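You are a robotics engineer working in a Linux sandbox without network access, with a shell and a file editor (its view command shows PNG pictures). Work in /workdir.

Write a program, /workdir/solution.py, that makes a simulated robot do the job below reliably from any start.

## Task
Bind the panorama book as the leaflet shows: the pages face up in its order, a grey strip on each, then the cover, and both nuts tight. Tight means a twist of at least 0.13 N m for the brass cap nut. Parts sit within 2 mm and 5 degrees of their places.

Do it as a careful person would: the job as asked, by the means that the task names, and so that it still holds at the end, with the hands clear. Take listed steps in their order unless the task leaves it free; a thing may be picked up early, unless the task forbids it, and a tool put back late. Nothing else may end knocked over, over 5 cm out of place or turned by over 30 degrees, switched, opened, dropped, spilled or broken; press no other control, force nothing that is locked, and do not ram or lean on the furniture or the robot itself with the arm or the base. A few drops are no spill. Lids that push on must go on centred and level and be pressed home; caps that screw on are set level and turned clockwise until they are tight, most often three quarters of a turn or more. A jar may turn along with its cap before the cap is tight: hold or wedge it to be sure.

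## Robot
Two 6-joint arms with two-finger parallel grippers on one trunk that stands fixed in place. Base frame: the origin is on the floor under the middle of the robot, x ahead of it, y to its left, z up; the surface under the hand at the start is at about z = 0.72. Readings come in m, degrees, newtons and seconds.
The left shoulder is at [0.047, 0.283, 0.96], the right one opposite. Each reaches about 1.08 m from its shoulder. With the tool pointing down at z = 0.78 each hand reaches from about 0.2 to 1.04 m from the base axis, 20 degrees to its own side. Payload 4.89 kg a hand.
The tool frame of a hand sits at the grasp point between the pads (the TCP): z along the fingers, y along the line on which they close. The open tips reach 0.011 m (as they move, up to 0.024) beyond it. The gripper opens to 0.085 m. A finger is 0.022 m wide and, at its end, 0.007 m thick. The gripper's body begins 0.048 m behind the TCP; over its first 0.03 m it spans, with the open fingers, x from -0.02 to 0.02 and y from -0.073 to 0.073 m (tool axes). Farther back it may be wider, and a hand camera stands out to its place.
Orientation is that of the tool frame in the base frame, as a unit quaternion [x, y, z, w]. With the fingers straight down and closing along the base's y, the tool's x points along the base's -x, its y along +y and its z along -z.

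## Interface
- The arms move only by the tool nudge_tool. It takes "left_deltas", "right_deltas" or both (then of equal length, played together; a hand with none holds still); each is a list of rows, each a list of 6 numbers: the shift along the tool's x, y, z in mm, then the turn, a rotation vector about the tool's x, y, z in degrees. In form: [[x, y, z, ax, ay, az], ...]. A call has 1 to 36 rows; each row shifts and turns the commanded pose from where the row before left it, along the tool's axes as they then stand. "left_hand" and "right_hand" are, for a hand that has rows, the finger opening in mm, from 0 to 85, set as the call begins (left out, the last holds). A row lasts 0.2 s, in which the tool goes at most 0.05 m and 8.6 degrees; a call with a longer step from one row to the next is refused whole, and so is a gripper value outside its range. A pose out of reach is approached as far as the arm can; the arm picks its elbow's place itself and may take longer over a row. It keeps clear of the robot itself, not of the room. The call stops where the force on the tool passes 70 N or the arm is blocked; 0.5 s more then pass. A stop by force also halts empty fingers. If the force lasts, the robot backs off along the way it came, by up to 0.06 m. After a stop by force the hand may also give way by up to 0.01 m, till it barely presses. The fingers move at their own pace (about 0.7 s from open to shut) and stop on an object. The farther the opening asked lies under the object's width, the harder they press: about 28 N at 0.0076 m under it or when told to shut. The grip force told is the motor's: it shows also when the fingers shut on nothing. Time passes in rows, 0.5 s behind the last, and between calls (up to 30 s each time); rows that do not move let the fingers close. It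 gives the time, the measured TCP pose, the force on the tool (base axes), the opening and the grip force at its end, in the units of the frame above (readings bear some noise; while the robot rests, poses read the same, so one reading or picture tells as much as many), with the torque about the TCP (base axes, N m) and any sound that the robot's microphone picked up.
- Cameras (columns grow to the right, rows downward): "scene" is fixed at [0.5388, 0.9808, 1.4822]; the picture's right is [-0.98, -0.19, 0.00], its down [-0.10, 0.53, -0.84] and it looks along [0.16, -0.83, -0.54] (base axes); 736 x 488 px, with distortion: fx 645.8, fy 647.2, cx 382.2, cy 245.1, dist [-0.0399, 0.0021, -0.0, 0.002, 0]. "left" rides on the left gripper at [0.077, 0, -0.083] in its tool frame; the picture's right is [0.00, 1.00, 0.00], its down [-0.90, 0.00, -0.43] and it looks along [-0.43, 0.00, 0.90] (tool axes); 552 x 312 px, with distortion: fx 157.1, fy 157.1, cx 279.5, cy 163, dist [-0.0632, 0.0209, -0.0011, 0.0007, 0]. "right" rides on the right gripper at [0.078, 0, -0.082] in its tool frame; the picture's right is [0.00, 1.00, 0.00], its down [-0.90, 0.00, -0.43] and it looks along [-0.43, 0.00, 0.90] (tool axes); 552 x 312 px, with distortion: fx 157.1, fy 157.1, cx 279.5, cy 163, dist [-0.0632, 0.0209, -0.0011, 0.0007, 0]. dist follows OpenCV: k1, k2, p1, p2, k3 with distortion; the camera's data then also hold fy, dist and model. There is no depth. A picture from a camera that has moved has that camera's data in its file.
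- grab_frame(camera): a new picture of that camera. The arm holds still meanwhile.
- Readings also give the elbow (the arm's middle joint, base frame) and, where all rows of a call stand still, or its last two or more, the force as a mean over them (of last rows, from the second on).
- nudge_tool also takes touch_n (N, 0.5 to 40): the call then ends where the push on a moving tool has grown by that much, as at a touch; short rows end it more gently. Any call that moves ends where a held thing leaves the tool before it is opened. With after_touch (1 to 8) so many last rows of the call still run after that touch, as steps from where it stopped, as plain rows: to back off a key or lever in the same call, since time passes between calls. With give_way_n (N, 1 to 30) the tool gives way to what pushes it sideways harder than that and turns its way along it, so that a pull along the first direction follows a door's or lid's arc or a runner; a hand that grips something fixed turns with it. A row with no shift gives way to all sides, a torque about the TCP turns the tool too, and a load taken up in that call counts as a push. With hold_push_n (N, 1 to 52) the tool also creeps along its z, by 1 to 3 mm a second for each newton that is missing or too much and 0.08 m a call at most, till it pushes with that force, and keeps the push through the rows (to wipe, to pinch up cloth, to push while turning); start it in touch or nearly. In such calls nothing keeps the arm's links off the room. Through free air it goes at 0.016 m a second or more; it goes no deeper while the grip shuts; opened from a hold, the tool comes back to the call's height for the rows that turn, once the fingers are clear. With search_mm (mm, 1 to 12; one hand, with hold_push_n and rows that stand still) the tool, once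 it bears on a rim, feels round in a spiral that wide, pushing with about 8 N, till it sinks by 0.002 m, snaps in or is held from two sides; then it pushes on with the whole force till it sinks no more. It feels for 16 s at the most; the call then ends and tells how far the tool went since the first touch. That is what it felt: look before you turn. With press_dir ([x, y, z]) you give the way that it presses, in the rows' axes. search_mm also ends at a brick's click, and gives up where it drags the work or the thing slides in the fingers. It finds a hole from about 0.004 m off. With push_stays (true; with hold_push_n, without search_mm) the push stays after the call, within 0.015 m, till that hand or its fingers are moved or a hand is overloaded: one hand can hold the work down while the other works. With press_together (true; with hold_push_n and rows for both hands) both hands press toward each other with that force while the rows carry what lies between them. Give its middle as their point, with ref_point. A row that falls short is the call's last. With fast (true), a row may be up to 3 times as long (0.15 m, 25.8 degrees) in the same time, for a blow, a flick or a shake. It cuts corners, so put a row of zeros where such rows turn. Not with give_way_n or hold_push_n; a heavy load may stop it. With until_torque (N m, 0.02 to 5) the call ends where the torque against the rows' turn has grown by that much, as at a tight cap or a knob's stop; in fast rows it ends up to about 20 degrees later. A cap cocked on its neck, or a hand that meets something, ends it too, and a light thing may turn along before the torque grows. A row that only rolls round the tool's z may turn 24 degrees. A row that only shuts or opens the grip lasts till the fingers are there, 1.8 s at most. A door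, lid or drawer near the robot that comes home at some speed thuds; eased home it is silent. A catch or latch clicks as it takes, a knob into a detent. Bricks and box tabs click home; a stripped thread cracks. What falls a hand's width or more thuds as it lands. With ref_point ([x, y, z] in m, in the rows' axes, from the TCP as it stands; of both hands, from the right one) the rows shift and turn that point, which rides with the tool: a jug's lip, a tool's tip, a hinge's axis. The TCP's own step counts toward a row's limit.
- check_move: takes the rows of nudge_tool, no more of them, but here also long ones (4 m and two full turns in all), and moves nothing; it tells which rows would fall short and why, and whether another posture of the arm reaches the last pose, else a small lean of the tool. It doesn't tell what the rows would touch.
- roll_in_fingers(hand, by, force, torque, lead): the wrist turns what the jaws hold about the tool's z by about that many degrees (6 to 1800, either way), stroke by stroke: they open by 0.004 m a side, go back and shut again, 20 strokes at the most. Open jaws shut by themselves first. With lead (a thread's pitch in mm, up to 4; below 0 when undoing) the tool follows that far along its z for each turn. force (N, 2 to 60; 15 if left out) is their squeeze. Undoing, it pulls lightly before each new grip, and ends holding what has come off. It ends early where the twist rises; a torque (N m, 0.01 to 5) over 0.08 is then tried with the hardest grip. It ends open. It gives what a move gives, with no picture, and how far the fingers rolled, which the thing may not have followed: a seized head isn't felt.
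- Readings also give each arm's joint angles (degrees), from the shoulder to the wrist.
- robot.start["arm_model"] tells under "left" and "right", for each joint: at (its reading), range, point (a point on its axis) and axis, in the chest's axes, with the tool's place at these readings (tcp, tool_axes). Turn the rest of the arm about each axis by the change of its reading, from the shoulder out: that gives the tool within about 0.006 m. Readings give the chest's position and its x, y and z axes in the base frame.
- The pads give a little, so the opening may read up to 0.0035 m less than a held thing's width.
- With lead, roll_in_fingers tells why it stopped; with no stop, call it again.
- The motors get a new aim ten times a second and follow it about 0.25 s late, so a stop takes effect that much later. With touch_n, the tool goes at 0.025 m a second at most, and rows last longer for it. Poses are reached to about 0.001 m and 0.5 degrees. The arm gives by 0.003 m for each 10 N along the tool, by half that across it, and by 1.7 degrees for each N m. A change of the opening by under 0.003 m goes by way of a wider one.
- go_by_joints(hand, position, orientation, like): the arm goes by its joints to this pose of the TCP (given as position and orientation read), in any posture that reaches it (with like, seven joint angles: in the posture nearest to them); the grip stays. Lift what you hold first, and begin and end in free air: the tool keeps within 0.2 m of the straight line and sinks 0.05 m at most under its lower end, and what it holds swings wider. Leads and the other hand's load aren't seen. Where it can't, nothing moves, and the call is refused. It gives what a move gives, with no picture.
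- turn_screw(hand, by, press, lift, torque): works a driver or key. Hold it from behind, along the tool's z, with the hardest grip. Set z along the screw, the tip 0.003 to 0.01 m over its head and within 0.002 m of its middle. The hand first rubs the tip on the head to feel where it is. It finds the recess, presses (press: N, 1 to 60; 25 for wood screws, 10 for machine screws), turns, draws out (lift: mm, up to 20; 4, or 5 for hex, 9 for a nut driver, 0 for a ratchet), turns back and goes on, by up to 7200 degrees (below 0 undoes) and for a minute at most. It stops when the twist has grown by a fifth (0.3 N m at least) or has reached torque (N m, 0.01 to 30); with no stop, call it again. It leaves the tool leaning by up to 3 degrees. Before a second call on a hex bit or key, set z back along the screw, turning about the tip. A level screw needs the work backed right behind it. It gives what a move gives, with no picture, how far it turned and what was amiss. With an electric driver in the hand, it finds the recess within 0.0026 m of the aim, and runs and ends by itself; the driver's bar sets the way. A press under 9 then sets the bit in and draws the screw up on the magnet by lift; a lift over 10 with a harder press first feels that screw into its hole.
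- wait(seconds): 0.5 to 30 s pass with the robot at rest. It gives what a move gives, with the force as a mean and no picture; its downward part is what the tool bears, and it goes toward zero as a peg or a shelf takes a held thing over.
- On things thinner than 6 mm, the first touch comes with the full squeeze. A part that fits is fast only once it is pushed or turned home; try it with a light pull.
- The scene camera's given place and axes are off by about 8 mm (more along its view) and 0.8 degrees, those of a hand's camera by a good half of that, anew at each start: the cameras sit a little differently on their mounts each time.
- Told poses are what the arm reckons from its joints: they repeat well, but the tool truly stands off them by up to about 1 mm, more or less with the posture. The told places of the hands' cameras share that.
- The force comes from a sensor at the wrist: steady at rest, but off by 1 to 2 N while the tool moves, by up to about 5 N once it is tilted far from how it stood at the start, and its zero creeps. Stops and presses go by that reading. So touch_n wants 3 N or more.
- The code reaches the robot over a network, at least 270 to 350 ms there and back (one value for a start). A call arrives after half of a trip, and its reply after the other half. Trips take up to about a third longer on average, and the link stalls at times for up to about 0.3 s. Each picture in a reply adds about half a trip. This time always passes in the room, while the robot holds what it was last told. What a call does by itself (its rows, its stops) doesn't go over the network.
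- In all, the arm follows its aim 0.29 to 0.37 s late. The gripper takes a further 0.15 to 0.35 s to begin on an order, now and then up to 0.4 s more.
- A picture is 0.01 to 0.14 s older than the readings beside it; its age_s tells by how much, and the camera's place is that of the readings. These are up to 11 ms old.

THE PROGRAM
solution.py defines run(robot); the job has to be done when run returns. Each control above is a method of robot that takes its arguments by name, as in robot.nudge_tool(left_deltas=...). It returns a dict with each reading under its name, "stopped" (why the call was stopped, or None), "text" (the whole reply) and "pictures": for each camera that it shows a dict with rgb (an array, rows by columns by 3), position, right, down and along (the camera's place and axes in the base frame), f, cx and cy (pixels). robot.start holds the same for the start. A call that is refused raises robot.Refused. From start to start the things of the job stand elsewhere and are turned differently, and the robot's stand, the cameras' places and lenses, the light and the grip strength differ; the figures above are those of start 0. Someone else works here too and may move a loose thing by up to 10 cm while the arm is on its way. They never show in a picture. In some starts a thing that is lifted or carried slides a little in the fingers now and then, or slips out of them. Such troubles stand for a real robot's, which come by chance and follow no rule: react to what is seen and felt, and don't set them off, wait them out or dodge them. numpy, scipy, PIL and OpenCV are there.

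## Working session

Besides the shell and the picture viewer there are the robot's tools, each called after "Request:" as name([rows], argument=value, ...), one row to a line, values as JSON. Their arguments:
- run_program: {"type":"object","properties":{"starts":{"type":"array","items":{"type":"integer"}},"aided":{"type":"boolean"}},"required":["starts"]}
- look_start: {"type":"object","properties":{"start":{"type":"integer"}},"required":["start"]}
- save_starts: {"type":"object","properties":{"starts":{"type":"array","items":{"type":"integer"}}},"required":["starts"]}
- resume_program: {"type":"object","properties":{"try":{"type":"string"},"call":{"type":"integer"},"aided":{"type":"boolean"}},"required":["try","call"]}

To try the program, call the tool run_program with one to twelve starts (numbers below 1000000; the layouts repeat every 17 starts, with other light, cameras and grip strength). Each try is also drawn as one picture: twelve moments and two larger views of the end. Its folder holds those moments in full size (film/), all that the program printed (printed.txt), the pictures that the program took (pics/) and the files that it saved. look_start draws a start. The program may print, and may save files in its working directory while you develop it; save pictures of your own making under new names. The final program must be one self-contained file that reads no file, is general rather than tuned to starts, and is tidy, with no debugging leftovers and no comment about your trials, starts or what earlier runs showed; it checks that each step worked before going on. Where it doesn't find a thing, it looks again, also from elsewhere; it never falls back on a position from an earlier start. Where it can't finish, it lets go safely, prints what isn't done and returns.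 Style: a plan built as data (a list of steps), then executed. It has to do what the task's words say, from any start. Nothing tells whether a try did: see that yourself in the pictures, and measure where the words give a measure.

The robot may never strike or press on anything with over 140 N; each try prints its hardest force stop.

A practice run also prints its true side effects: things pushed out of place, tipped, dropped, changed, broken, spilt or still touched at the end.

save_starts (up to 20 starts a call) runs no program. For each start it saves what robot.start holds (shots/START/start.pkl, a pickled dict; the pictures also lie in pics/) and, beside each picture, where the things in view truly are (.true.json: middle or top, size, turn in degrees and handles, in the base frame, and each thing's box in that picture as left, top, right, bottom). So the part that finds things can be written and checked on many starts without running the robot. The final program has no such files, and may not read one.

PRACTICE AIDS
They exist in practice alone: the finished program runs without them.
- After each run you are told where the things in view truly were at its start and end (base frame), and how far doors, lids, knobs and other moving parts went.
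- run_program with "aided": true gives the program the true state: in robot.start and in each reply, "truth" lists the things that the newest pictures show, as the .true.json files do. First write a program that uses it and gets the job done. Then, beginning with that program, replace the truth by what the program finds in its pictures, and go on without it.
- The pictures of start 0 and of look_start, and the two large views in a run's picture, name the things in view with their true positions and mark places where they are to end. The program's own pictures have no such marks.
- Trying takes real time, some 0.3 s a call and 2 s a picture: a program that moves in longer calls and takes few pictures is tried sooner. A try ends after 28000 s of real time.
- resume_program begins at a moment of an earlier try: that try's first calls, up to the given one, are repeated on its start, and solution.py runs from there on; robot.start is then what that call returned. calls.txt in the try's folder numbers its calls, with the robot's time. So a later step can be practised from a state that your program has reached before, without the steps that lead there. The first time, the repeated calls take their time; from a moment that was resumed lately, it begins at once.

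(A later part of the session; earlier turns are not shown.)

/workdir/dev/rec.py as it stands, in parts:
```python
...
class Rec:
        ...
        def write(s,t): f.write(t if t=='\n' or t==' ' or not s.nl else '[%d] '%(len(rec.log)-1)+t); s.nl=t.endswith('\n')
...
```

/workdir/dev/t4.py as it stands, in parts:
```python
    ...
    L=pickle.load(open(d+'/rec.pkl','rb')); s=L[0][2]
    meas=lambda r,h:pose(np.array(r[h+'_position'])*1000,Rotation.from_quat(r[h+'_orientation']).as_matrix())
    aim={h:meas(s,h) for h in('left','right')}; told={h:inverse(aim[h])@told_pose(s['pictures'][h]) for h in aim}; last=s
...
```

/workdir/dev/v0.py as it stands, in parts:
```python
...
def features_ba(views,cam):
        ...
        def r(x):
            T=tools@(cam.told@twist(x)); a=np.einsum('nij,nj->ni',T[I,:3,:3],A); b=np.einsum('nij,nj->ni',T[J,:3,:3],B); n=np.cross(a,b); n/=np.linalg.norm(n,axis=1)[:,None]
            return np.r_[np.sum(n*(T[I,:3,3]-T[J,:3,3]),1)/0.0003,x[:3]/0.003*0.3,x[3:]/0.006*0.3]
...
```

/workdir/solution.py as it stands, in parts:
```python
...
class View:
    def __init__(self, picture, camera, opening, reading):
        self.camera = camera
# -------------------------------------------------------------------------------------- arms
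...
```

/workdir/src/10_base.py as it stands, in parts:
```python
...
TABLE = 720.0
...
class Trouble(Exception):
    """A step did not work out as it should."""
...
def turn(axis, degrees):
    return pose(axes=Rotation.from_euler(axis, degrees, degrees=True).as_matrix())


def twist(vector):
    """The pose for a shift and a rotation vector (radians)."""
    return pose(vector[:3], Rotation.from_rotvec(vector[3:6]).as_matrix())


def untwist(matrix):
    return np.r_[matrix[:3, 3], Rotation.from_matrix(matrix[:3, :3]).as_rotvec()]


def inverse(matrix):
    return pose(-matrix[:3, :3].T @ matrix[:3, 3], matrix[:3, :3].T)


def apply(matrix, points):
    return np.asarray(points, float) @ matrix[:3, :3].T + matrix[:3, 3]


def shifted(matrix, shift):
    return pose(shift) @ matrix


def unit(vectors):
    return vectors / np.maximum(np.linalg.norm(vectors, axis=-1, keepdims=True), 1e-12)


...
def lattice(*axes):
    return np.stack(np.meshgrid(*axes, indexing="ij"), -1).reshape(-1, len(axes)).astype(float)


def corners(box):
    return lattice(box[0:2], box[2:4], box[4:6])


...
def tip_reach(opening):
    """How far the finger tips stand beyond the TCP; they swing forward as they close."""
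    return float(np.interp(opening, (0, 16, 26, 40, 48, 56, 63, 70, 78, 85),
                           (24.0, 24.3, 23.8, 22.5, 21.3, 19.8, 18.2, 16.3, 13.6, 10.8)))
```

```bash
cd /workdir; cat > src/20_camera.py <<'E'

# ----------------------------------------------------------------------------------- cameras

def told_pose(picture):
    axes = Rotation.from_matrix(np.c_[picture["right"], picture["down"], picture["along"]])
    return pose(np.array(picture["position"]) * 1000, axes.as_matrix())


def sample(image, pixels, order=cv2.INTER_LINEAR):
    """The image at an array of pixel places (two axes or more); zero outside it."""
    flat = np.asarray(pixels, np.float32).reshape(len(pixels), -1, 2)
    values = cv2.remap(image, flat[..., 0], flat[..., 1], order)
    return values.reshape(pixels.shape[:-1] + image.shape[2:])


def peak(curves):
    """Place of each curve's maximum, to a fraction of a step."""
    rows = np.arange(len(curves))
    best = np.clip(curves.argmax(1), 1, curves.shape[1] - 2)
    left, middle, right = (curves[rows, best + k] for k in (-1, 0, 1))
    return best + np.clip(0.5 * (left - right) / np.minimum(left - 2 * middle + right, -1e-9), -1, 1)


class Camera:
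    """A hand camera. `fix` takes its told pose to the true one; `mount` is its place on the tool."""

    def __init__(self, picture, tool):
        self.told = inverse(tool) @ told_pose(picture)
        self.fix, self.mount = np.eye(4), self.told
        self.focal = np.array([picture["f"], picture["fy"]])
        self.centre = np.array([picture["cx"], picture["cy"]])
        self.dist = picture["dist"]
        self.shape = picture["rgb"].shape[:2]

    def pixels(self, points):
        """Where points, given in the camera's own frame, appear."""
        k1, k2, p1, p2, k3 = self.dist
        depth = np.maximum(points[..., 2], 1.0)
        x, y = points[..., 0] / depth, points[..., 1] / depth
        r = np.minimum(x * x + y * y, 9.0)
        gain = 1 + r * (k1 + r * (k2 + r * k3))
        return self.centre + self.focal * np.stack([x * gain + 2 * p1 * x * y + p2 * (r + 2 * x * x),
                                                    y * gain + 2 * p2 * x * y + p1 * (r + 2 * y * y)], -1)

    def clear_of_gripper(self, opening):
        """1 where the picture shows the room, 0 where it shows the gripper."""
        clear = np.ones(self.shape, np.uint8)
        tip, half = tip_reach(opening), opening / 2
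        shapes = [corners((-24, 24, -42, 42, -75, -50))]
        for side in (-1, 1):
            shapes.append(corners((-11.5, 11.5, half - 0.3, half + 9, tip - 40, tip + 0.5)) * (1, side, 1))
            shapes.append(np.r_[corners((-15, 15, half + 3, half + 20, tip - 45, tip - 24)),
                                corners((-20, 20, 8, 66, -72, -60))] * (1, side, 1))
        for shape in shapes:
            outline = self.pixels(apply(inverse(self.mount), shape))
            cv2.fillConvexPoly(clear, cv2.convexHull(outline.round().astype(np.int32)), 0)
        clear[[0, -1]] = clear[:, [0, -1]] = 0
        return cv2.erode(clear, np.ones((3, 3), np.uint8)).astype(np.float32)

    def finger_edges(self, views, reach):
        """Points on the edges of the open fingers, where the pictures show them, and the normals."""
        image = np.median([view.rgb.mean(2) for view in views], 0).astype(np.float32)
        half = np.mean([view.opening for view in views]) / 2
        tip = tip_reach(2 * half)
        edges = [edge for y in (-half, half) for edge in (
            ((7, y, tip), (-7, y, tip), (0, 0, 1)), ((-11, y, tip - 6), (-11, y, tip - 34), (-1, 0, 0)))]
        points = np.vstack([np.linspace(a, b, 8) for a, b, _ in edges])
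        along = np.repeat([unit(np.subtract(b, a)) for a, b, _ in edges], 8, 0)
        outward = np.repeat([out for _, _, out in edges], 8, 0)
        places, normals = edge_normals(lambda p: self.pixels(apply(inverse(self.mount), p)), points, along, outward)
        steps = np.arange(-reach - 1, reach + 1.01, 0.25)
        profiles = sample(image, places[:, None] + steps[:, None] * normals[:, None], cv2.INTER_CUBIC)
        found = steps[2] + 0.25 * peak(profiles[:, 4:] - profiles[:, :-4])
        return points, places + found[:, None] * normals, normals

    def calibrate(self, views):
        """Finds the camera's true place from spots that two pictures share and from the fingers."""
        told = np.array([view.told for view in views])
        state = np.zeros(8)

        def mount(x):
            return shifted(self.told, np.r_[x[6:], 0.0]) @ twist(x)

        for reach in (9, 4, 2):
            if reach > 2:
                first, second, rays, partners = shared_spots(views)
            points, places, normals = self.finger_edges(views, reach)

            def misfit(x):
                poses = told @ twist(x)
                skew = unit(np.cross(np.einsum("nij,nj->ni", poses[first, :3, :3], rays),
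                                     np.einsum("nij,nj->ni", poses[second, :3, :3], partners)))
                gaps = np.sum(skew * (poses[first, :3, 3] - poses[second, :3, 3]), 1)
                fingers = np.sum((self.pixels(apply(inverse(mount(x)), points)) - places) * normals, 1)
                return np.r_[gaps / 0.3, fingers / (0.25 * reach), x / (12, 12, 12, 0.02, 0.02, 0.02, 2, 2)]

            state = least_squares(misfit, state, loss="cauchy", x_scale=(1, 1, 1, 0.005, 0.005, 0.005, 1, 1)).x
            self.fix, self.mount = twist(state), mount(state)


def edge_normals(project, points, along, outward):
    """Pixels of points on edges, and the edges' outward normals in the picture."""
    places = project(points)
    normals = unit(project(points + 0.1 * along) - places)[:, ::-1] * (1, -1)
    return places, normals * np.sign(np.sum(normals * (project(points + 0.1 * outward) - places), 1))[:, None]


def shared_spots(views):
    """Marked spots of the table that pairs of views both show: the two views, and a ray in each."""
    centre = np.mean([view.pose[:3, 3] for view in views], 0)
    size = 600
    origin = np.array([centre[0] - size / 2, centre[1] - size / 2, TABLE + 15])
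    ground = (origin + lattice(range(size), range(size), [0])).reshape(size, size, 3)
    maps, masks = [], []
    for view in views:
        pixels = view.project(ground)
        maps.append(sample(view.rgb.mean(2), pixels, cv2.INTER_CUBIC))
        near = np.linalg.norm(ground[..., :2] - view.pose[:2, 3], axis=-1) < 200
        mask = (sample(view.clear, pixels) > 0.99) & near & (pixels[..., 1] < 230)
        masks.append(cv2.erode(mask.astype(np.uint8), np.ones((15, 15), np.uint8)))
    pairs = []
    for i, j in itertools.permutations(range(len(views)), 2):
        both = masks[i] & masks[j]
        if both.sum() < 3000:
            continue
        a, b = (np.clip(maps[k] * 100 / maps[k][both > 0].mean(), 0, 255).astype(np.uint8) for k in (i, j))
        spots = cv2.goodFeaturesToTrack(a, 40, 0.03, 8, mask=both, blockSize=5)
        if spots is None:
            continue
        there, found, _ = cv2.calcOpticalFlowPyrLK(a, b, spots, None, winSize=(11, 11), maxLevel=2)
        back, again, _ = cv2.calcOpticalFlowPyrLK(b, a, there, None, winSize=(11, 11), maxLevel=2)
        for k in np.flatnonzero(found[:, 0] & again[:, 0] & (np.linalg.norm(back - spots, axis=2)[:, 0] < 0.3)):
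            pairs.append([i, j] + [apply(inverse(views[n].pose), origin + (spot[k, 0, 1], spot[k, 0, 0], 0))
                                   for n, spot in ((i, spots), (j, there))])
    if len(pairs) < 30:
        raise Trouble("the pictures share too little to calibrate the camera")
    return [np.array(column) for column in zip(*pairs)]


class View:
    """One picture of a hand camera."""

    def __init__(self, picture, camera, opening):
        self.camera, self.opening = camera, opening
        self.told = told_pose(picture)
        self.rgb = picture["rgb"].astype(np.float32)

    @property
    def pose(self):
        return self.told @ self.camera.fix

    @property
    def tool(self):
        return self.pose @ inverse(self.camera.mount)

    @property
    def clear(self):
        return self.camera.clear_of_gripper(self.opening)

    def project(self, points):
        return self.camera.pixels(apply(inverse(self.pose), points))
E
cat > dev/ds.py <<'E'
import pickle,glob,os,time,sys,numpy as np
for _f in sorted(glob.glob('/workdir/src/*.py')): exec(compile(open(_f).read(),_f,'exec'))
np.set_printoptions(precision=2,suppress=True,linewidth=190)
def rundir(s): return sorted(glob.glob('/workdir/runs/00[678]_start%d'%(s+17)))[0]
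def meas(r,h): return pose(np.array(r[h+'_position'])*1000,Rotation.from_quat(r[h+'_orientation']).as_matrix())
def rd(p): return cv2.imread(p)[:,:,::-1].copy()
def load(d,calib=True):
    if isinstance(d,int): d=rundir(d)
    L=pickle.load(open(d+'/rec.pkl','rb')); s=L[0][2]; cams={}; V={'left':[],'right':[]}; last=s; T={}
    for h in V: s['pictures'][h]['rgb']=rd(d+'/pics/000_%s.png'%h); cams[h]=Camera(s['pictures'][h],meas(s,h))
    fs=sorted(f for f in glob.glob(d+'/pics/*.png') if not os.path.basename(f).startswith('000_')); i=0
    for n,(name,k,r,tag) in enumerate(L):
        for t in r.get('truth') or []: T[(t['name'],tuple(t['centre']))]=t
        if name=='grab_frame':
            h=k['camera']; p=r['pictures'][h]; p['rgb']=rd(fs[i]); assert h in fs[i]; i+=1
            v=View(p,cams[h],last[h+'_gripper_width']*1000); v.tag=tag; v.call=n; v.side=h; v.reading=last; V[h].append(v)
        elif 'left_position' in r: last=r
    c='/workdir/dev/cache/cal_'+os.path.basename(d)+'.pkl'
    if calib:
        if os.path.exists(c):
            for h,(a,b) in pickle.load(open(c,'rb')).items(): cams[h].fix,cams[h].mount=a,b
        else:
            for h in V:
                if V[h]: cams[h].calibrate([v for v in V[h] if v.tag=='survey'])
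            pickle.dump({h:(cams[h].fix,cams[h].mount) for h in V},open(c,'wb'))
    return V,cams,list(T.values()),s
def save(name,img): cv2.imwrite('/workdir/v/'+name+'.png',np.clip(img,0,255).astype(np.uint8)[:,:,::-1])
def grid(I,n):
    I=list(I)+[np.zeros_like(I[0])]*(-len(I)%n)
    return np.vstack([np.hstack(I[i:i+n]) for i in range(0,len(I),n)])
E
mkdir -p dev/cache; cat > dev/t5.py <<'E'
from ds import *
I=[]
for s in range(17):
    t=time.time(); V,cams,T,_=load(s)
    for h in V:
        c=cams[h]; x=untwist(c.fix); D=np.array([(v.tool-meas(v.reading,h))[:3,3] for v in V[h]])
        print(s,h,x[:3],np.degrees(x[3:]),'off',(c.mount@inverse(c.fix)-c.told)[:2,3],'tool-meas',D.mean(0),D.std(0),'%.1f'%(time.time()-t))
    if s<3:
        for h in V: v=V[h][4]; I.append(v.rgb*(0.5+0.5*v.clear[...,None])+(1-v.clear[...,None])*(0,40,0))
save('a',grid(I,2))
E
cd dev; python3 t5.py
```

```text
0 left [-2.28  2.79  8.66] [-0.21  0.09  0.36] off [-1.3  -0.82] tool-meas [-0.13  0.95 -0.17] [1.07 0.64 0.25] 1.9
0 right [-0.01  0.32  1.7 ] [ 0.07 -0.05  0.14] off [-0.32  0.46] tool-meas [ 0.21 -0.58 -0.07] [0.28 0.24 0.18] 1.9
1 left [ 2.27  0.38 -0.43] [ 0.3  -0.12  0.05] off [ 2.23 -0.61] tool-meas [ 1.58  0.14 -0.37] [2.38 1.26 1.95] 1.8
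1 right [-0.52  2.27  6.69] [-0.31 -0.29  0.  ] off [-1.29  0.17] tool-meas [-0.95  0.01  0.03] [0.46 0.41 0.22] 1.8
2 left [ 0.22  2.24 -4.81] [-0.16  0.25 -0.08] off [-0.28 -0.02] tool-meas [-0.4  -0.05  0.16] [0.36 0.46 0.24] 1.7
2 right [ 5.61 -1.3   4.46] [ 0.03  0.45 -0.24] off [ 0.02 -0.96] tool-meas [ 0.34  1.28 -0.09] [0.18 0.14 0.19] 1.7
3 left [-2.76  0.98  7.17] [ 0.02 -0.34 -0.15] off [-1.2  -1.58] tool-meas [ 0.62  1.   -0.03] [1.28 0.75 0.3 ] 1.8
3 right [ 0.01 -1.21 -1.16] [ 0.24  0.18 -1.14] off [-0.4   1.16] tool-meas [-0.55 -1.04  0.03] [0.26 0.24 0.24] 1.8
4 left [ 5.26 -0.4   5.14] [-0.26 -0.51 -0.05] off [-0.58 -0.96] tool-meas [ 0.26  0.87 -0.27] [0.51 0.35 0.22] 1.7
4 right [ 2.01 -5.49 -8.05] [-0.21 -0.19  0.1 ] off [-1.12  0.01] tool-meas [-0.42 -0.13 -0.03] [0.77 0.46 0.25] 1.7
5 left [-1.45  5.82  4.39] [-0.04 -0.14  0.26] off [-1.06 -0.23] tool-meas [-0.44  0.12 -0.09] [0.45 0.53 0.29] 1.8
5 right [ 1.98 -0.98  2.72] [-0.19 -0.05  0.31] off [ 0.33 -0.96] tool-meas [0.04 0.87 0.22] [0.29 0.24 0.22] 1.8
6 left [-0.72 -3.23 -3.53] [-0.31 -0.3   0.93] off [-0.51 -0.27] tool-meas [-0.34  0.21 -0.16] [0.43 0.32 0.16] 1.8
6 right [ 3.18 -1.73  4.72] [-0.29 -0.03 -0.1 ] off [-0.02 -0.87] tool-meas [0.3  0.72 0.24] [0.45 0.53 0.18] 1.8
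7 left [ 1.34 -0.27 -3.22] [-0.25  0.1   0.09] off [1.92 0.25] tool-meas [0.74 0.14 0.34] [1.15 1.49 0.71] 1.8
7 right [-0.75  2.81  8.49] [0.1  0.21 0.06] off [-1.51 -0.75] tool-meas [-0.84  0.73  0.48] [0.55 0.34 0.19] 1.8
8 left [ 2.78 -3.11 -6.33] [0.   0.01 0.18] off [-1.39  0.39] tool-meas [-0.74 -0.27 -0.02] [0.76 0.76 0.19] 1.7
8 right [ 0.67  2.51 -1.86] [-0.05 -0.16 -0.39] off [-0.4 -1.4] tool-meas [ 0.06  1.17 -0.01] [0.52 0.33 0.21] 1.7
9 left [-0.16  2.99 11.45] [-0.04  0.12 -0.18] off [ 0.09 -0.72] tool-meas [ 0.43  0.44 -0.02] [0.43 0.43 0.2 ] 1.8
9 right [-2.61 -0.3  -2.91] [ 0.01 -0.16 -0.01] off [0.61 0.14] tool-meas [ 0.66 -0.52 -0.11] [0.29 0.43 0.22] 1.8
10 left [ 2.05 -6.2   1.15] [-0.33  0.07 -0.12] off [-1.08 -0.01] tool-meas [-0.39  0.37 -0.35] [0.43 0.43 0.21] 1.9
10 right [ 3.73  3.43 10.73] [-0.11  0.56  0.08] off [1.03 0.32] tool-meas [0.73 0.07 0.03] [0.23 0.21 0.15] 1.9
11 left [ 0.62 -4.78  8.58] [-0.65 -0.02 -0.13] off [-0.88 -0.86] tool-meas [-0.64  0.42  0.19] [0.55 0.59 0.16] 1.8
11 right [-1.35  0.94  3.27] [ 0.05  0.19 -0.33] off [-0.16 -1.94] tool-meas [0.96 1.55 0.03] [0.79 0.46 0.3 ] 1.8
12 left [ 1.71 -5.53 -3.18] [ 0.42  0.   -0.35] off [-0.63 -0.64] tool-meas [0.44 0.7  0.23] [0.85 0.66 0.23] 1.8
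12 right [-0.57 -4.21 -0.51] [-0.21  0.34 -0.64] off [-1.31  0.48] tool-meas [-0.51 -0.27  0.08] [0.65 0.37 0.21] 1.8
13 left [ 1.77 -1.36 -1.06] [0.05 0.11 0.37] off [ 0.79 -0.53] tool-meas [0.6  0.45 0.08] [0.28 0.32 0.18] 1.8
13 right [ 0.4  -2.06  3.02] [-0.05  0.06  0.02] off [-1.24  1.02] tool-meas [-0.48 -0.94  0.07] [0.64 0.42 0.23] 1.8
14 left [ 1.66  0.93 -8.47] [-0.13  0.32 -0.08] off [-0.6  -1.26] tool-meas [-0.59  0.74  0.06] [0.52 0.59 0.17] 1.8
14 right [-2.63  1.91 -2.37] [-0.19 -0.07 -0.58] off [ 1.15 -0.31] tool-meas [ 1.26 -0.01  0.01] [0.46 0.32 0.23] 1.8
15 left [4.68 2.81 1.92] [-0.08  0.33  0.03] off [-1.02 -0.52] tool-meas [-0.27 -0.07 -0.09] [0.56 0.54 0.22] 1.8
15 right [-1.55 -5.43 -3.24] [-0.14 -0.04 -0.35] off [-0.81 -0.98] tool-meas [-0.2   1.25 -0.12] [0.52 0.42 0.2 ] 1.8
16 left [-5.59 -5.48 -0.28] [-0.18  0.23  0.29] off [-1.27  1.63] tool-meas [-0.92  0.18 -0.29] [0.81 1.31 0.22] 1.8
16 right [-2.69  0.72 -0.54] [-0.14  0.16  0.15] off [-0.04 -1.52] tool-meas [ 0.43  1.35 -0.01] [0.35 0.31 0.17] 1.8
```

View /workdir/v/a.png

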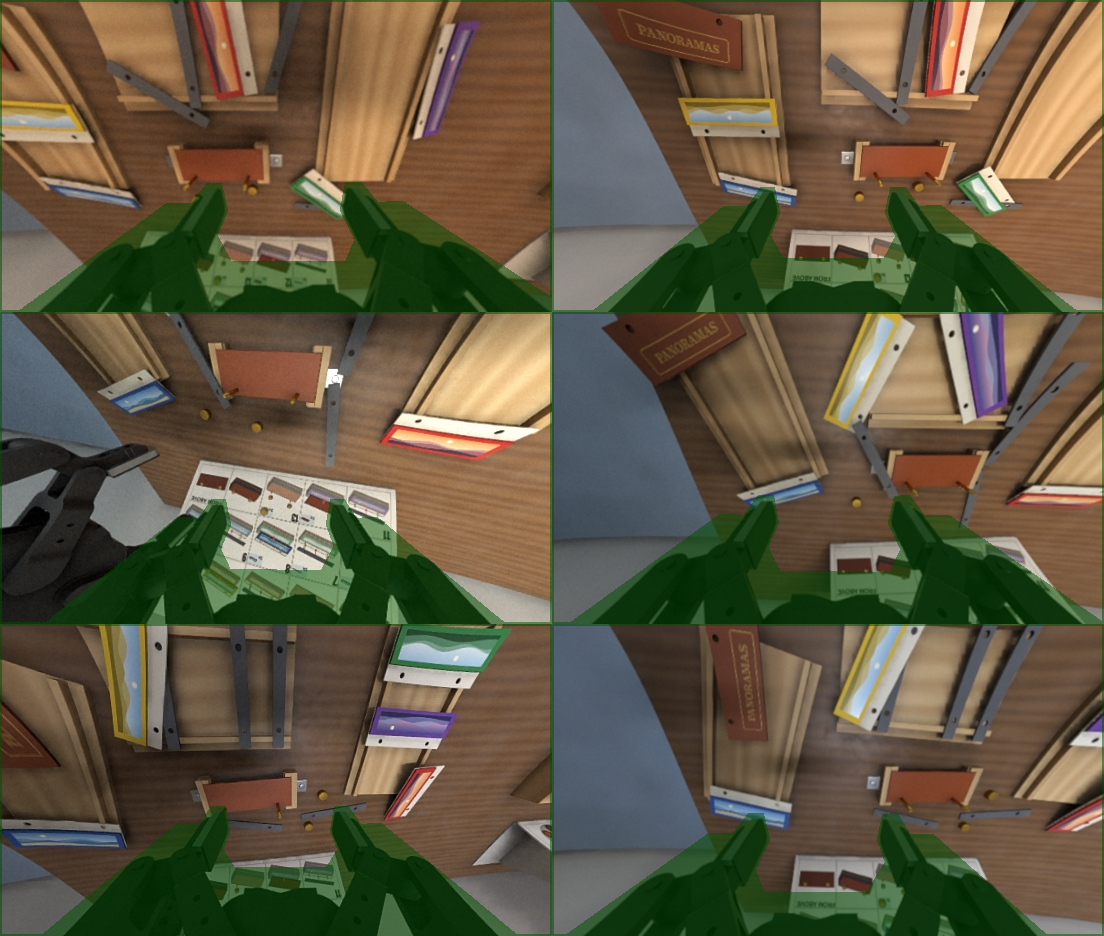

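```bash
cd /workdir; python3 - <<'E'
s=open('src/20_camera.py').read()
a=s.index('    def calibrate(self'); b=s.index('def edge_normals')
s=s[:a]+'''    def calibrate(self, views):
        """Finds the camera's true place from spots that two pictures share and from the fingers."""
        told = np.array([view.told for view in views])
        terms = np.vstack([np.c_[axes[:3, :3] @ self.told[:3, :3].T, np.eye(3)[:, :2]] for axes in told])
        spans = np.hstack([view.told[:3, 3] - view.reading for view in views])
        self.told = pose(np.linalg.lstsq(terms, spans, rcond=None)[0][:3], self.told[:3, :3])
        state = np.zeros(6)
        for reach in (9, 4, 2):
            if reach > 2:
                first, second, rays, partners = shared_spots(views)
            points, places, normals = self.finger_edges(views, reach)

            def misfit(x):
                poses = told @ twist(x)
                skew = unit(np.cross(np.einsum("nij,nj->ni", poses[first, :3, :3], rays),
                                     np.einsum("nij,nj->ni", poses[second, :3, :3], partners)))
                gaps = np.sum(skew * (poses[first, :3, 3] - poses[second, :3, 3]), 1)
                fingers = np.sum((self.pixels(apply(inverse(self.told @ twist(x)), points)) - places) * normals, 1)
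                return np.r_[gaps / 0.3, FW * fingers / (0.25 * reach), x / (12, 12, 12, 0.02, 0.02, 0.02)]

            state = least_squares(misfit, state, loss="cauchy", x_scale=(1, 1, 1, 0.005, 0.005, 0.005)).x
            self.fix = twist(state)
        self.res = misfit(state)[-38:-6].reshape(4,8).mean(1)*0.5/FW

FW=1
'''+s[b:]
s=s.replace('''        self.fix, self.mount = np.eye(4), self.told
''','''        self.fix = np.eye(4)
''').replace('''    def pixels(self, points):''','''    @property
    def mount(self):
        return self.told @ self.fix

    def pixels(self, points):''').replace('''def __init__(self, picture, camera, opening):
        self.camera, self.opening = camera, opening''','''def __init__(self, picture, camera, opening, reading):
        self.camera, self.opening, self.reading = camera, opening, reading''').replace('''`fix` takes its told pose to the true one; `mount` is its place on the tool.''','''`told` is its place on the tool as told; `fix` takes that to the true one.''')
s=s.replace("shapes = [corners((-24, 24, -42, 42, -75, -50))]","shapes = [corners((-20, 20, -42, 42, -80, -62))]")
open('src/20_camera.py','w').write(s)
s=open('dev/ds.py').read()
s=s.replace("*1000); v.tag=tag","*1000,meas(last,h)[:3,3]); v.tag=tag").replace("v.reading=last","v.last=last").replace("cams[h].fix,cams[h].mount=a,b","cams[h].fix,cams[h].told=a,b").replace("(cams[h].fix,cams[h].mount)","(cams[h].fix,cams[h].told)")
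open('dev/ds.py','w').write(s)
E
rm dev/cache/*; cat > dev/t5.py <<'E'
import ds
from ds import *
R=[]
for s in range(17):
  o=[]
  for fw in (0.15,1):
    ds.FW=fw
    V,cams,T,_=load(s,False)
    for h in V:
        c=cams[h]; c.calibrate([v for v in V[h] if v.tag=='survey']); D=np.array([(v.tool[:3,3]-v.reading) for v in V[h]])
        o.append(np.r_[c.mount[:3,3],np.degrees(untwist(c.fix)[3:]),c.res])
  for k in (0,1):
    print(s,k,o[k][:6]-o[k+2][:6],o[k][6:],o[k+2][6:]); R.append(np.r_[o[k][:6]-o[k+2][:6],o[k][6:],o[k+2][6:]])
print(np.median(R,0)); print(np.std(R,0))
E
cd dev; python3 t5.py
```

```text
0 0 [ 0.6   0.55 -0.08 -0.15 -0.11 -0.04] [-0.33 -0.    0.69  1.45] [-0.02  0.23  0.11  0.58]
0 1 [ 0.17  0.2  -1.05 -0.03 -0.03 -0.02] [ 0.51 -0.2   1.15  0.46] [ 0.05 -0.01  0.3   0.08]
1 0 [-1.43  0.36 -0.38  0.32 -0.04 -0.05] [-0.31 -2.06  0.49 -0.65] [-0.18 -1.    0.13 -0.51]
1 1 [ 0.46  0.12 -0.28 -0.1  -0.03  0.  ] [0.25 0.35 0.45 0.55] [0.05 0.17 0.05 0.18]
2 0 [-0.    0.63 -0.38  0.   -0.12 -0.05] [-0.18 -0.62  0.95  0.73] [ 0.04 -0.06  0.32  0.15]
2 1 [-0.02 -0.11 -0.69 -0.01  0.02  0.01] [ 0.68  0.13  0.36 -0.08] [0.11 0.03 0.08 0.05]
3 0 [-0.19  0.53 -0.45  0.05 -0.11 -0.04] [-0.12 -0.86  2.21  2.07] [ 0.05 -0.25  1.57  1.7 ]
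3 1 [ 0.23  0.12 -0.95 -0.05 -0.03  0.03] [ 0.77 -0.01  0.57  0.13] [ 0.17 -0.04 -0.05  0.03]
4 0 [ 0.51  0.53  0.67 -0.11 -0.1  -0.04] [-1.11 -0.09  0.26  1.02] [-0.35  0.19  0.13  0.22]
4 1 [ 0.25  0.31 -0.62 -0.06 -0.05 -0.02] [ 0.17 -0.14  1.08  0.76] [0.04 0.11 0.49 0.36]
5 0 [ 0.06  0.69 -1.71 -0.09 -0.11 -0.05] [ 0.72 -0.71  2.18  0.81] [0.17 0.08 0.62 0.08]
5 1 [-0.17  0.21 -0.66  0.03 -0.04 -0.02] [ 0.36 -0.37  0.58  0.27] [ 0.11 -0.08  0.05  0.08]
6 0 [ 0.23  0.51  0.57 -0.04 -0.09 -0.03] [-0.88 -0.48  0.    0.8 ] [-0.26 -0.05 -0.07  0.14]
6 1 [ 0.35  0.3  -1.73 -0.07 -0.06 -0.  ] [1.21 0.01 1.4  0.53] [0.06 0.09 0.09 0.12]
7 0 [-0.39  0.27  1.5   0.09 -0.06  0.04] [-2.04 -1.72 -0.79  0.07] [-1.36 -1.44 -0.13  0.49]
7 1 [ 0.42  0.67 -0.51 -0.09 -0.14 -0.03] [-0.05 -0.37  0.96  1.2 ] [0.06 0.05 0.07 0.35]
8 0 [ 0.63  0.17 -0.58 -0.14 -0.05  0.  ] [0.92 0.4  0.96 0.67] [0.52 0.15 0.56 0.35]
8 1 [ 0.19  0.58 -0.43 -0.05 -0.11 -0.05] [-0.15 -0.46  0.89  0.95] [-0.01  0.03  0.24  0.26]
9 0 [-0.17  0.67 -0.24  0.04 -0.14 -0.04] [-0.73 -0.98  0.83  0.85] [-0.39 -0.19  0.16  0.25]
9 1 [-0.11  0.39  0.18  0.03 -0.07 -0.03] [-0.46 -0.56  0.13  0.4 ] [-0.04 -0.16 -0.01  0.08]
10 0 [ 0.49 -0.22 -0.65 -0.13  0.03  0.01] [0.96 0.8  0.42 0.08] [0.26 0.25 0.12 0.12]
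10 1 [ 0.14 -0.26 -0.6  -0.04  0.05  0.01] [ 0.87  0.28  0.14 -0.18] [ 0.17 -0.06 -0.08  0.04]
11 0 [ 0.23  0.77 -0.78 -0.04 -0.14 -0.07] [-0.13 -0.83  1.88  1.24] [ 0.05 -0.08  0.7   0.26]
11 1 [ 0.79  1.02 -1.88 -0.16 -0.2  -0.06] [ 0.37 -0.4   2.08  1.5 ] [-0.08  0.08  0.22  0.05]
12 0 [ 0.76  0.4  -0.64 -0.17 -0.09 -0.03] [0.41 0.24 1.06 0.96] [0.13 0.24 0.3  0.25]
12 1 [ 0.33  0.7  -0.98 -0.08 -0.14 -0.06] [ 0.21 -0.54  1.42  1.28] [ 0.1  -0.05  0.23  0.56]
13 0 [-0.24  0.46 -1.39  0.03 -0.1  -0.04] [ 0.56 -0.79  1.36  0.22] [ 0.01 -0.23  0.28 -0.09]
13 1 [ 0.4   0.36  0.54 -0.08 -0.06 -0.03] [-0.58  0.13  0.16  0.91] [-0.07  0.18  0.08  0.05]
14 0 [ 0.15  0.81  0.13 -0.02 -0.14 -0.06] [-0.99 -0.69  0.85  1.37] [-0.38 -0.03  0.35  0.56]
14 1 [ 0.03  0.28 -0.97 -0.02 -0.05 -0.03] [ 0.6  -0.5   1.39  0.46] [ 0.3  -0.26  0.61  0.2 ]
15 0 [ 0.43  0.8   0.6  -0.09 -0.14 -0.06] [-1.25 -0.55  0.5   1.17] [-0.26  0.03  0.11  0.17]
15 1 [ 0.22  0.19 -0.79 -0.05 -0.04 -0.01] [0.53 0.12 0.81 0.48] [0.18 0.25 0.18 0.31]
16 0 [ 0.83 -1.26 -1.18 -0.19  0.24  0.12] [ 1.96  1.99  0.37 -0.89] [ 0.24  0.38  0.3  -0.02]
16 1 [ 0.11  0.74 -1.19 -0.02 -0.14 -0.04] [ 0.03 -0.79  1.57  0.65] [-0.1  -0.16  0.32 -0.02]
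[ 0.22  0.4  -0.61 -0.05 -0.08 -0.03  0.19 -0.39  0.84  0.7   0.05  0.01  0.17  0.16]
[0.41 0.41 0.72 0.09 0.08 0.04 0.79 0.69 0.66 0.61 0.3  0.34 0.31 0.33]
```

```bash
cd /workdir; python3 - <<'E'
s=open('src/20_camera.py').read()
s=s.replace('''return np.r_[gaps / 0.3, FW * fingers / (0.25 * reach), x / (12, 12, 12, 0.02, 0.02, 0.02)]''','''return np.r_[tamed(gaps / 0.3) * np.sqrt(60 / len(gaps)), tamed(fingers / (0.25 * reach)) * 2,
                             x / (12, 12, 12, 0.02, 0.02, 0.02)]''').replace('loss="cauchy", x_scale=(1, 1, 1, 0.005','x_scale=(1, 1, 1, 0.005')
s=s.replace('''        self.res = misfit(state)[-38:-6].reshape(4,8).mean(1)*0.5/FW

FW=1
''','''        self.res = misfit(state)[-38:-6].reshape(4,8).mean(1)*0.25

''')
s=s.replace('''class Camera:''','''def tamed(misfits):
    """Misfits rescaled so that the large ones count little in a sum of squares."""
    return np.sign(misfits) * np.sqrt(np.log1p(misfits ** 2))


class Camera:''')
open('src/20_camera.py','w').write(s)
E
cat > dev/t5.py <<'E'
from ds import *
R=[];I=[]
for s in range(17):
    V,cams,T,_=load(s)
    R+=[cams[h].res for h in V]
    # colour samples need poses: show flat parts in ortho using truth
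    for t in T:
        if t['tilt']==0 and 'red album' in t['name'] or (t['tilt']==0 and 'front' in t['name']):
            for h in V:
                for v in V[h]:
                    if v.tag.startswith(t['name']):
                        P=pose(np.array(t['centre'])*1000+(0,0,t['size'][2]*500))@turn('z',t['yaw'])
                        G=lattice(np.arange(40,-40,-0.4),np.arange(-80,80,0.4),[0])[:,[1,0,2]].reshape(200,400,3)
                        im=sample(v.rgb,v.project(apply(P,G)),cv2.INTER_CUBIC); cv2.rectangle(im,(25,30),(375,170),(0,255,0),1); I.append(im)
print(np.abs(R).max(1)); save('a',grid(I[:24],4))
E
cd dev; python3 t5.py
```

```text
[0.06 0.05 0.03 0.03 0.03 0.03 0.08 0.07 0.13 0.09 0.06 0.05 0.02 0.02 0.08 0.07 0.04 0.04 0.07 0.04 0.02 0.09 0.11 0.07 0.09 0.07 0.05 0.02 0.08 0.03 0.08 0.02 0.09 0.06]
```

View /workdir/v/a.png

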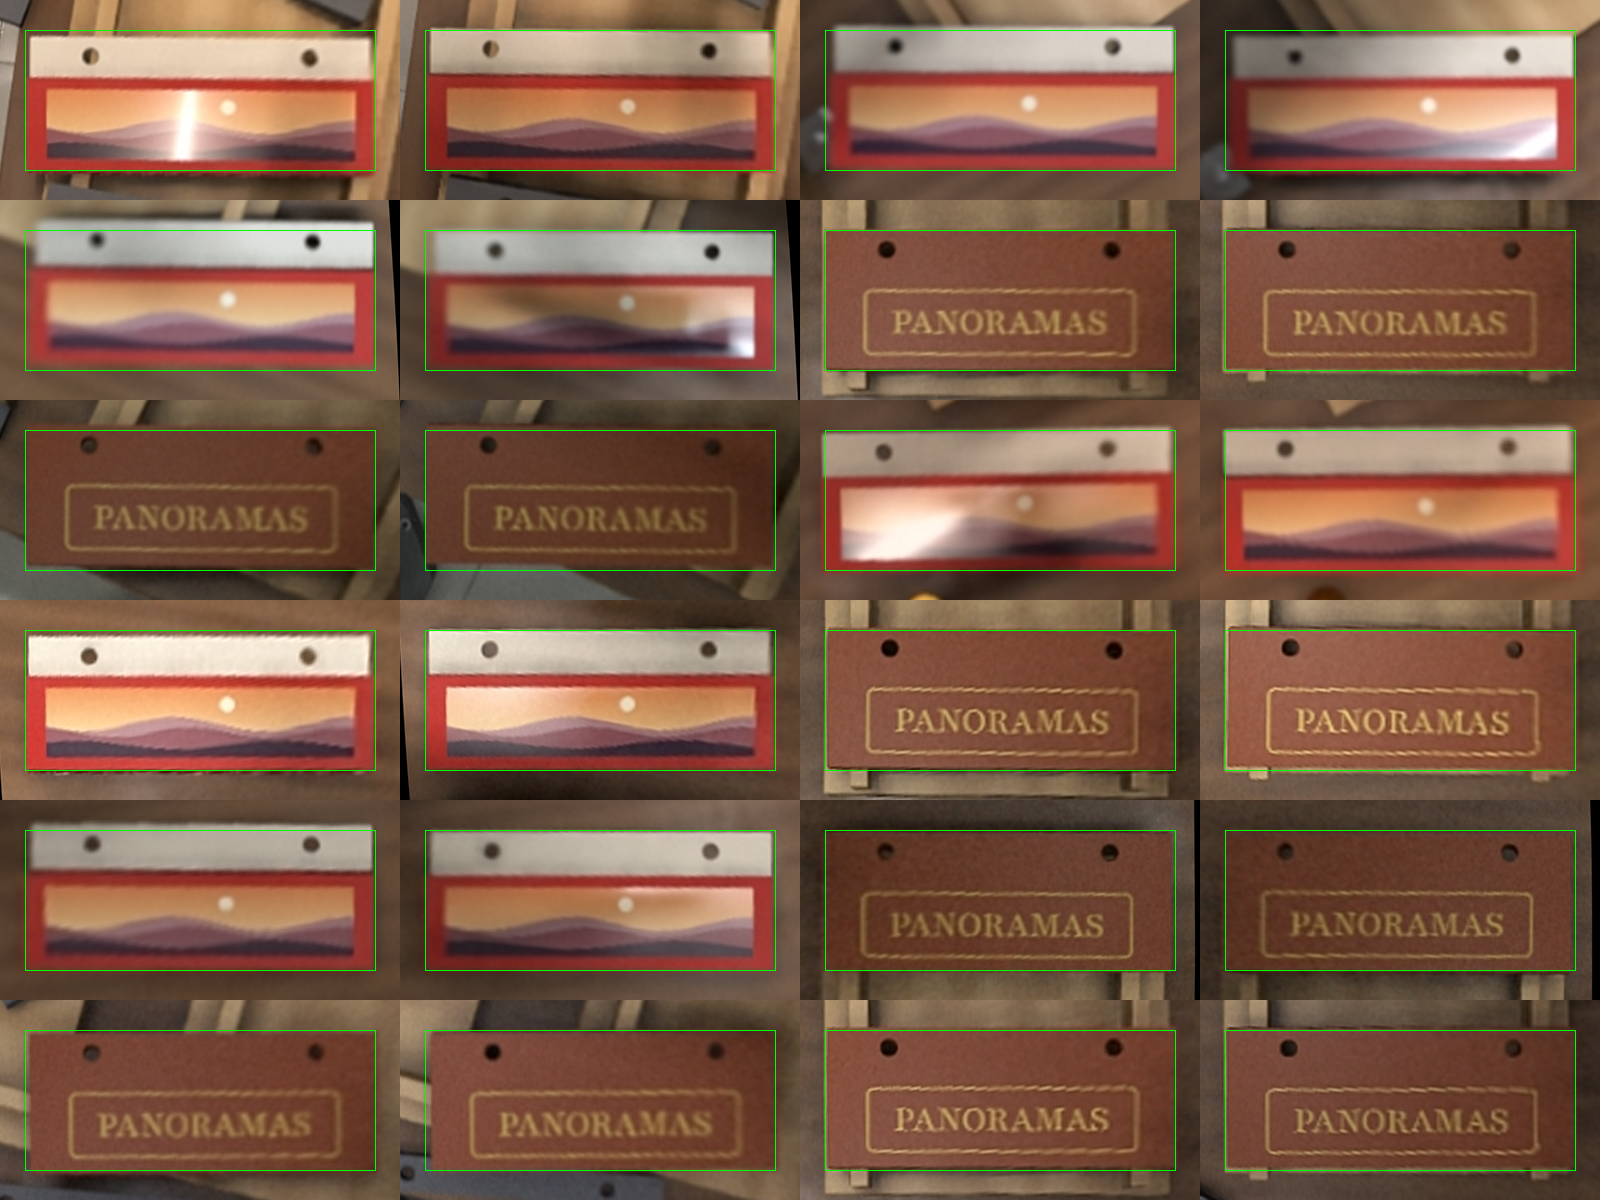

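```bash
cd /workdir/dev; cat > t6.py <<'E'
from ds import *
rng=np.random.default_rng(0)
S={}
def feat(c): l=np.log(c+4); return np.stack([l[...,0]-l[...,1],l[...,2]-l[...,1],l.mean(-1)],-1)
for s in range(17):
    V,cams,T,_=load(s)
    def inside(P,t,m):
        Q=apply(inverse(pose(np.array(t['centre'])*1000)@turn('z',t['yaw'])),P); return (np.abs(Q[:,0])<t['size'][0]*500+m)&(np.abs(Q[:,1])<t['size'][1]*500+m)
    pts={}
    bx=[t for t in T if 'back' in t['name']][0]['centre']
    P=np.c_[rng.uniform(-220,150,3000)+bx[0]*1000,rng.uniform(-380,380,3000)+bx[1]*1000,np.full(3000,720)]
    for t in T: P=P[~inside(P,t,22)]
    pts['table']=P
    for t in T:
        n=t['name']; M=pose(np.array(t['centre'])*1000+(0,0,t['size'][2]*500))@turn('z',t['yaw']); add=[]
        u=lambda x0,x1,y0,y1,z=0,k=30:apply(M,np.c_[rng.uniform(x0,x1,k),rng.uniform(y0,y1,k),np.full(k,z)])
        if t['tilt']>2: continue
        if 'album page' in n: add=[(n.split()[0],np.r_[u(-66.5,-65.5,-22,5),u(65.5,66.5,-22,5)]),('white',u(-35,35,16,23,-3.5))]
        elif 'spacer' in n: add=[('strip',u(-35,35,-3,3))]
        elif 'front' in n: add=[('cover',np.r_[u(-35,35,11,22),u(60,64,-20,10)])]
        elif 'back' in n: add=[('back',u(-50,50,-20,0,-39))]
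        elif 'nut' in n: add=[('nut',u(-3,3,-3,3))]
        elif 'rest' in n: add=[('wood',u(-70,70,-100,100,-9,200))]
        for k,P in add:
            for o in T:
                if o is not t and 'rest' not in o['name'] and 'leaf' not in o['name'] and (k=='wood' or o['centre'][2]>=t['centre'][2]): P=P[~inside(P,o,10)]
            pts[k]=np.r_[pts.get(k,np.zeros((0,3))),P]
    for h in V:
        C={}; per=[]
        for v in V[h]:
            cl=v.clear
            for k,P in pts.items():
                if len(P)==0: continue
                px=v.project(P)[None]; ok=(sample(cl,px)[0]>0.99)&(np.linalg.norm(P[:,:2]-v.pose[:2,3],axis=1)<170)
                c=feat(sample(v.rgb,px)[0][ok]); C.setdefault(k,[]).append(c)
                if k=='table' and len(c)>30: per.append(np.median(c,0))
        ref=np.median(np.vstack(C['table']),0); print(s,h,ref,np.std(per,0))
        for k in C: S.setdefault(k,[]).append(np.vstack(C[k])-ref)
S={k:np.vstack(v) for k,v in S.items()}; pickle.dump(S,open('cache/colours.pkl','wb'))
col=dict(table=(120,70,40),wood=(230,190,130),red=(255,0,0),yellow=(255,255,0),green=(0,200,0),blue=(0,80,255),purple=(160,0,255),white=(255,255,255),strip=(130,130,130),cover=(255,110,110),back=(255,0,160),nut=(255,150,0))
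A=np.zeros((800,1600,3),np.uint8)
for k,c in S.items():
    print(k,len(c),np.median(c,0),np.percentile(c,3,0),np.percentile(c,97,0))
    for p in c[rng.permutation(len(c))[:1500]]:
        cv2.circle(A,(int(420+p[0]*300),int(350-p[1]*300)),1,col[k],-1); cv2.circle(A,(int(1220+(p[0]*0.8-p[1]*0.6)*250),int(500-p[2]*300)),1,col[k],-1)
save('a',A)
E
python3 t6.py
```

```text
0 left [ 0.37 -0.38  4.36] [0.02 0.03 0.12]
0 right [ 0.31 -0.3   4.49] [0.02 0.03 0.09]
1 left [ 0.25 -0.29  4.56] [0.01 0.02 0.11]
1 right [ 0.24 -0.24  4.44] [0.02 0.03 0.09]
2 left [ 0.24 -0.2   4.33] [0.01 0.02 0.15]
2 right [ 0.2  -0.16  4.45] [0.02 0.03 0.11]
3 left [ 0.26 -0.22  4.44] [0.01 0.02 0.05]
3 right [ 0.25 -0.2   4.34] [0.03 0.04 0.17]
4 left [ 0.22 -0.17  4.54] [0.01 0.02 0.12]
4 right [ 0.2  -0.15  4.57] [0.02 0.04 0.2 ]
5 left [ 0.2  -0.2   4.56] [0.01 0.02 0.08]
5 right [ 0.24 -0.25  4.42] [0.01 0.02 0.24]
6 left [ 0.24 -0.25  4.12] [0.01 0.03 0.06]
6 right [ 0.22 -0.26  4.12] [0.02 0.03 0.1 ]
7 left [ 0.34 -0.32  4.34] [0.01 0.02 0.17]
7 right [ 0.25 -0.22  4.45] [0.03 0.04 0.19]
8 left [ 0.25 -0.24  4.24] [0.01 0.02 0.1 ]
8 right [ 0.19 -0.2   4.23] [0.02 0.03 0.12]
9 left [ 0.27 -0.26  4.54] [0.02 0.04 0.11]
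9 right [ 0.23 -0.23  4.51] [0.03 0.04 0.15]
10 left [ 0.26 -0.25  4.33] [0.01 0.02 0.07]
10 right [ 0.23 -0.25  4.22] [0.02 0.03 0.12]
11 left [ 0.29 -0.29  4.42] [0.02 0.03 0.14]
11 right [ 0.26 -0.26  4.37] [0.02 0.03 0.12]
12 left [ 0.25 -0.22  4.33] [0.01 0.02 0.09]
12 right [ 0.25 -0.21  4.33] [0.02 0.04 0.11]
13 left [ 0.27 -0.27  4.37] [0.02 0.03 0.14]
13 right [ 0.27 -0.26  4.25] [0.02 0.04 0.13]
14 left [ 0.24 -0.26  4.31] [0.01 0.02 0.12]
14 right [ 0.24 -0.22  4.44] [0.03 0.04 0.2 ]
15 left [ 0.31 -0.37  4.22] [0.02 0.03 0.09]
15 right [ 0.28 -0.31  4.29] [0.02 0.03 0.14]
16 left [ 0.34 -0.37  4.39] [0.02 0.03 0.11]
16 right [ 0.24 -0.32  4.46] [0.03 0.04 0.12]
table 62742 [0. 0. 0.] [-0.07 -0.08 -0.51] [0.05 0.1  0.28]
red 3933 [ 0.81  0.15 -0.03] [ 0.64  0.05 -0.44] [0.96 0.2  0.19]
white 11034 [-0.21  0.17  0.8 ] [-0.23  0.13  0.35] [-0.19  0.2   1.02]
yellow 4496 [-0.07 -0.9   0.33] [-0.1  -1.12 -0.  ] [-0.04 -0.64  0.53]
strip 12095 [-0.25  0.27  0.05] [-0.28  0.23 -0.45] [-0.22  0.31  0.27]
nut 8126 [-0.01 -0.65  0.27] [-0.24 -0.73 -0.37] [ 0.02 -0.02  1.05]
wood 51879 [-0.06 -0.05  0.41] [-0.1  -0.17 -0.33] [0.01 0.01 0.72]
back 6810 [ 0.31 -0.08  0.01] [ 0.22 -0.24 -0.45] [0.4  0.02 0.26]
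purple 5332 [0.14 0.91 0.18] [ 0.08  0.82 -0.37] [0.21 1.02 0.41]
green 4474 [-0.89 -0.28 -0.08] [-1.02 -0.36 -0.62] [-0.73 -0.18  0.2 ]
blue 2210 [-0.62  0.75  0.04] [-0.73  0.68 -0.39] [-0.51  0.82  0.24]
cover 4183 [ 0.31 -0.08 -0.12] [ 0.21 -0.23 -0.47] [0.39 0.03 0.16]
```

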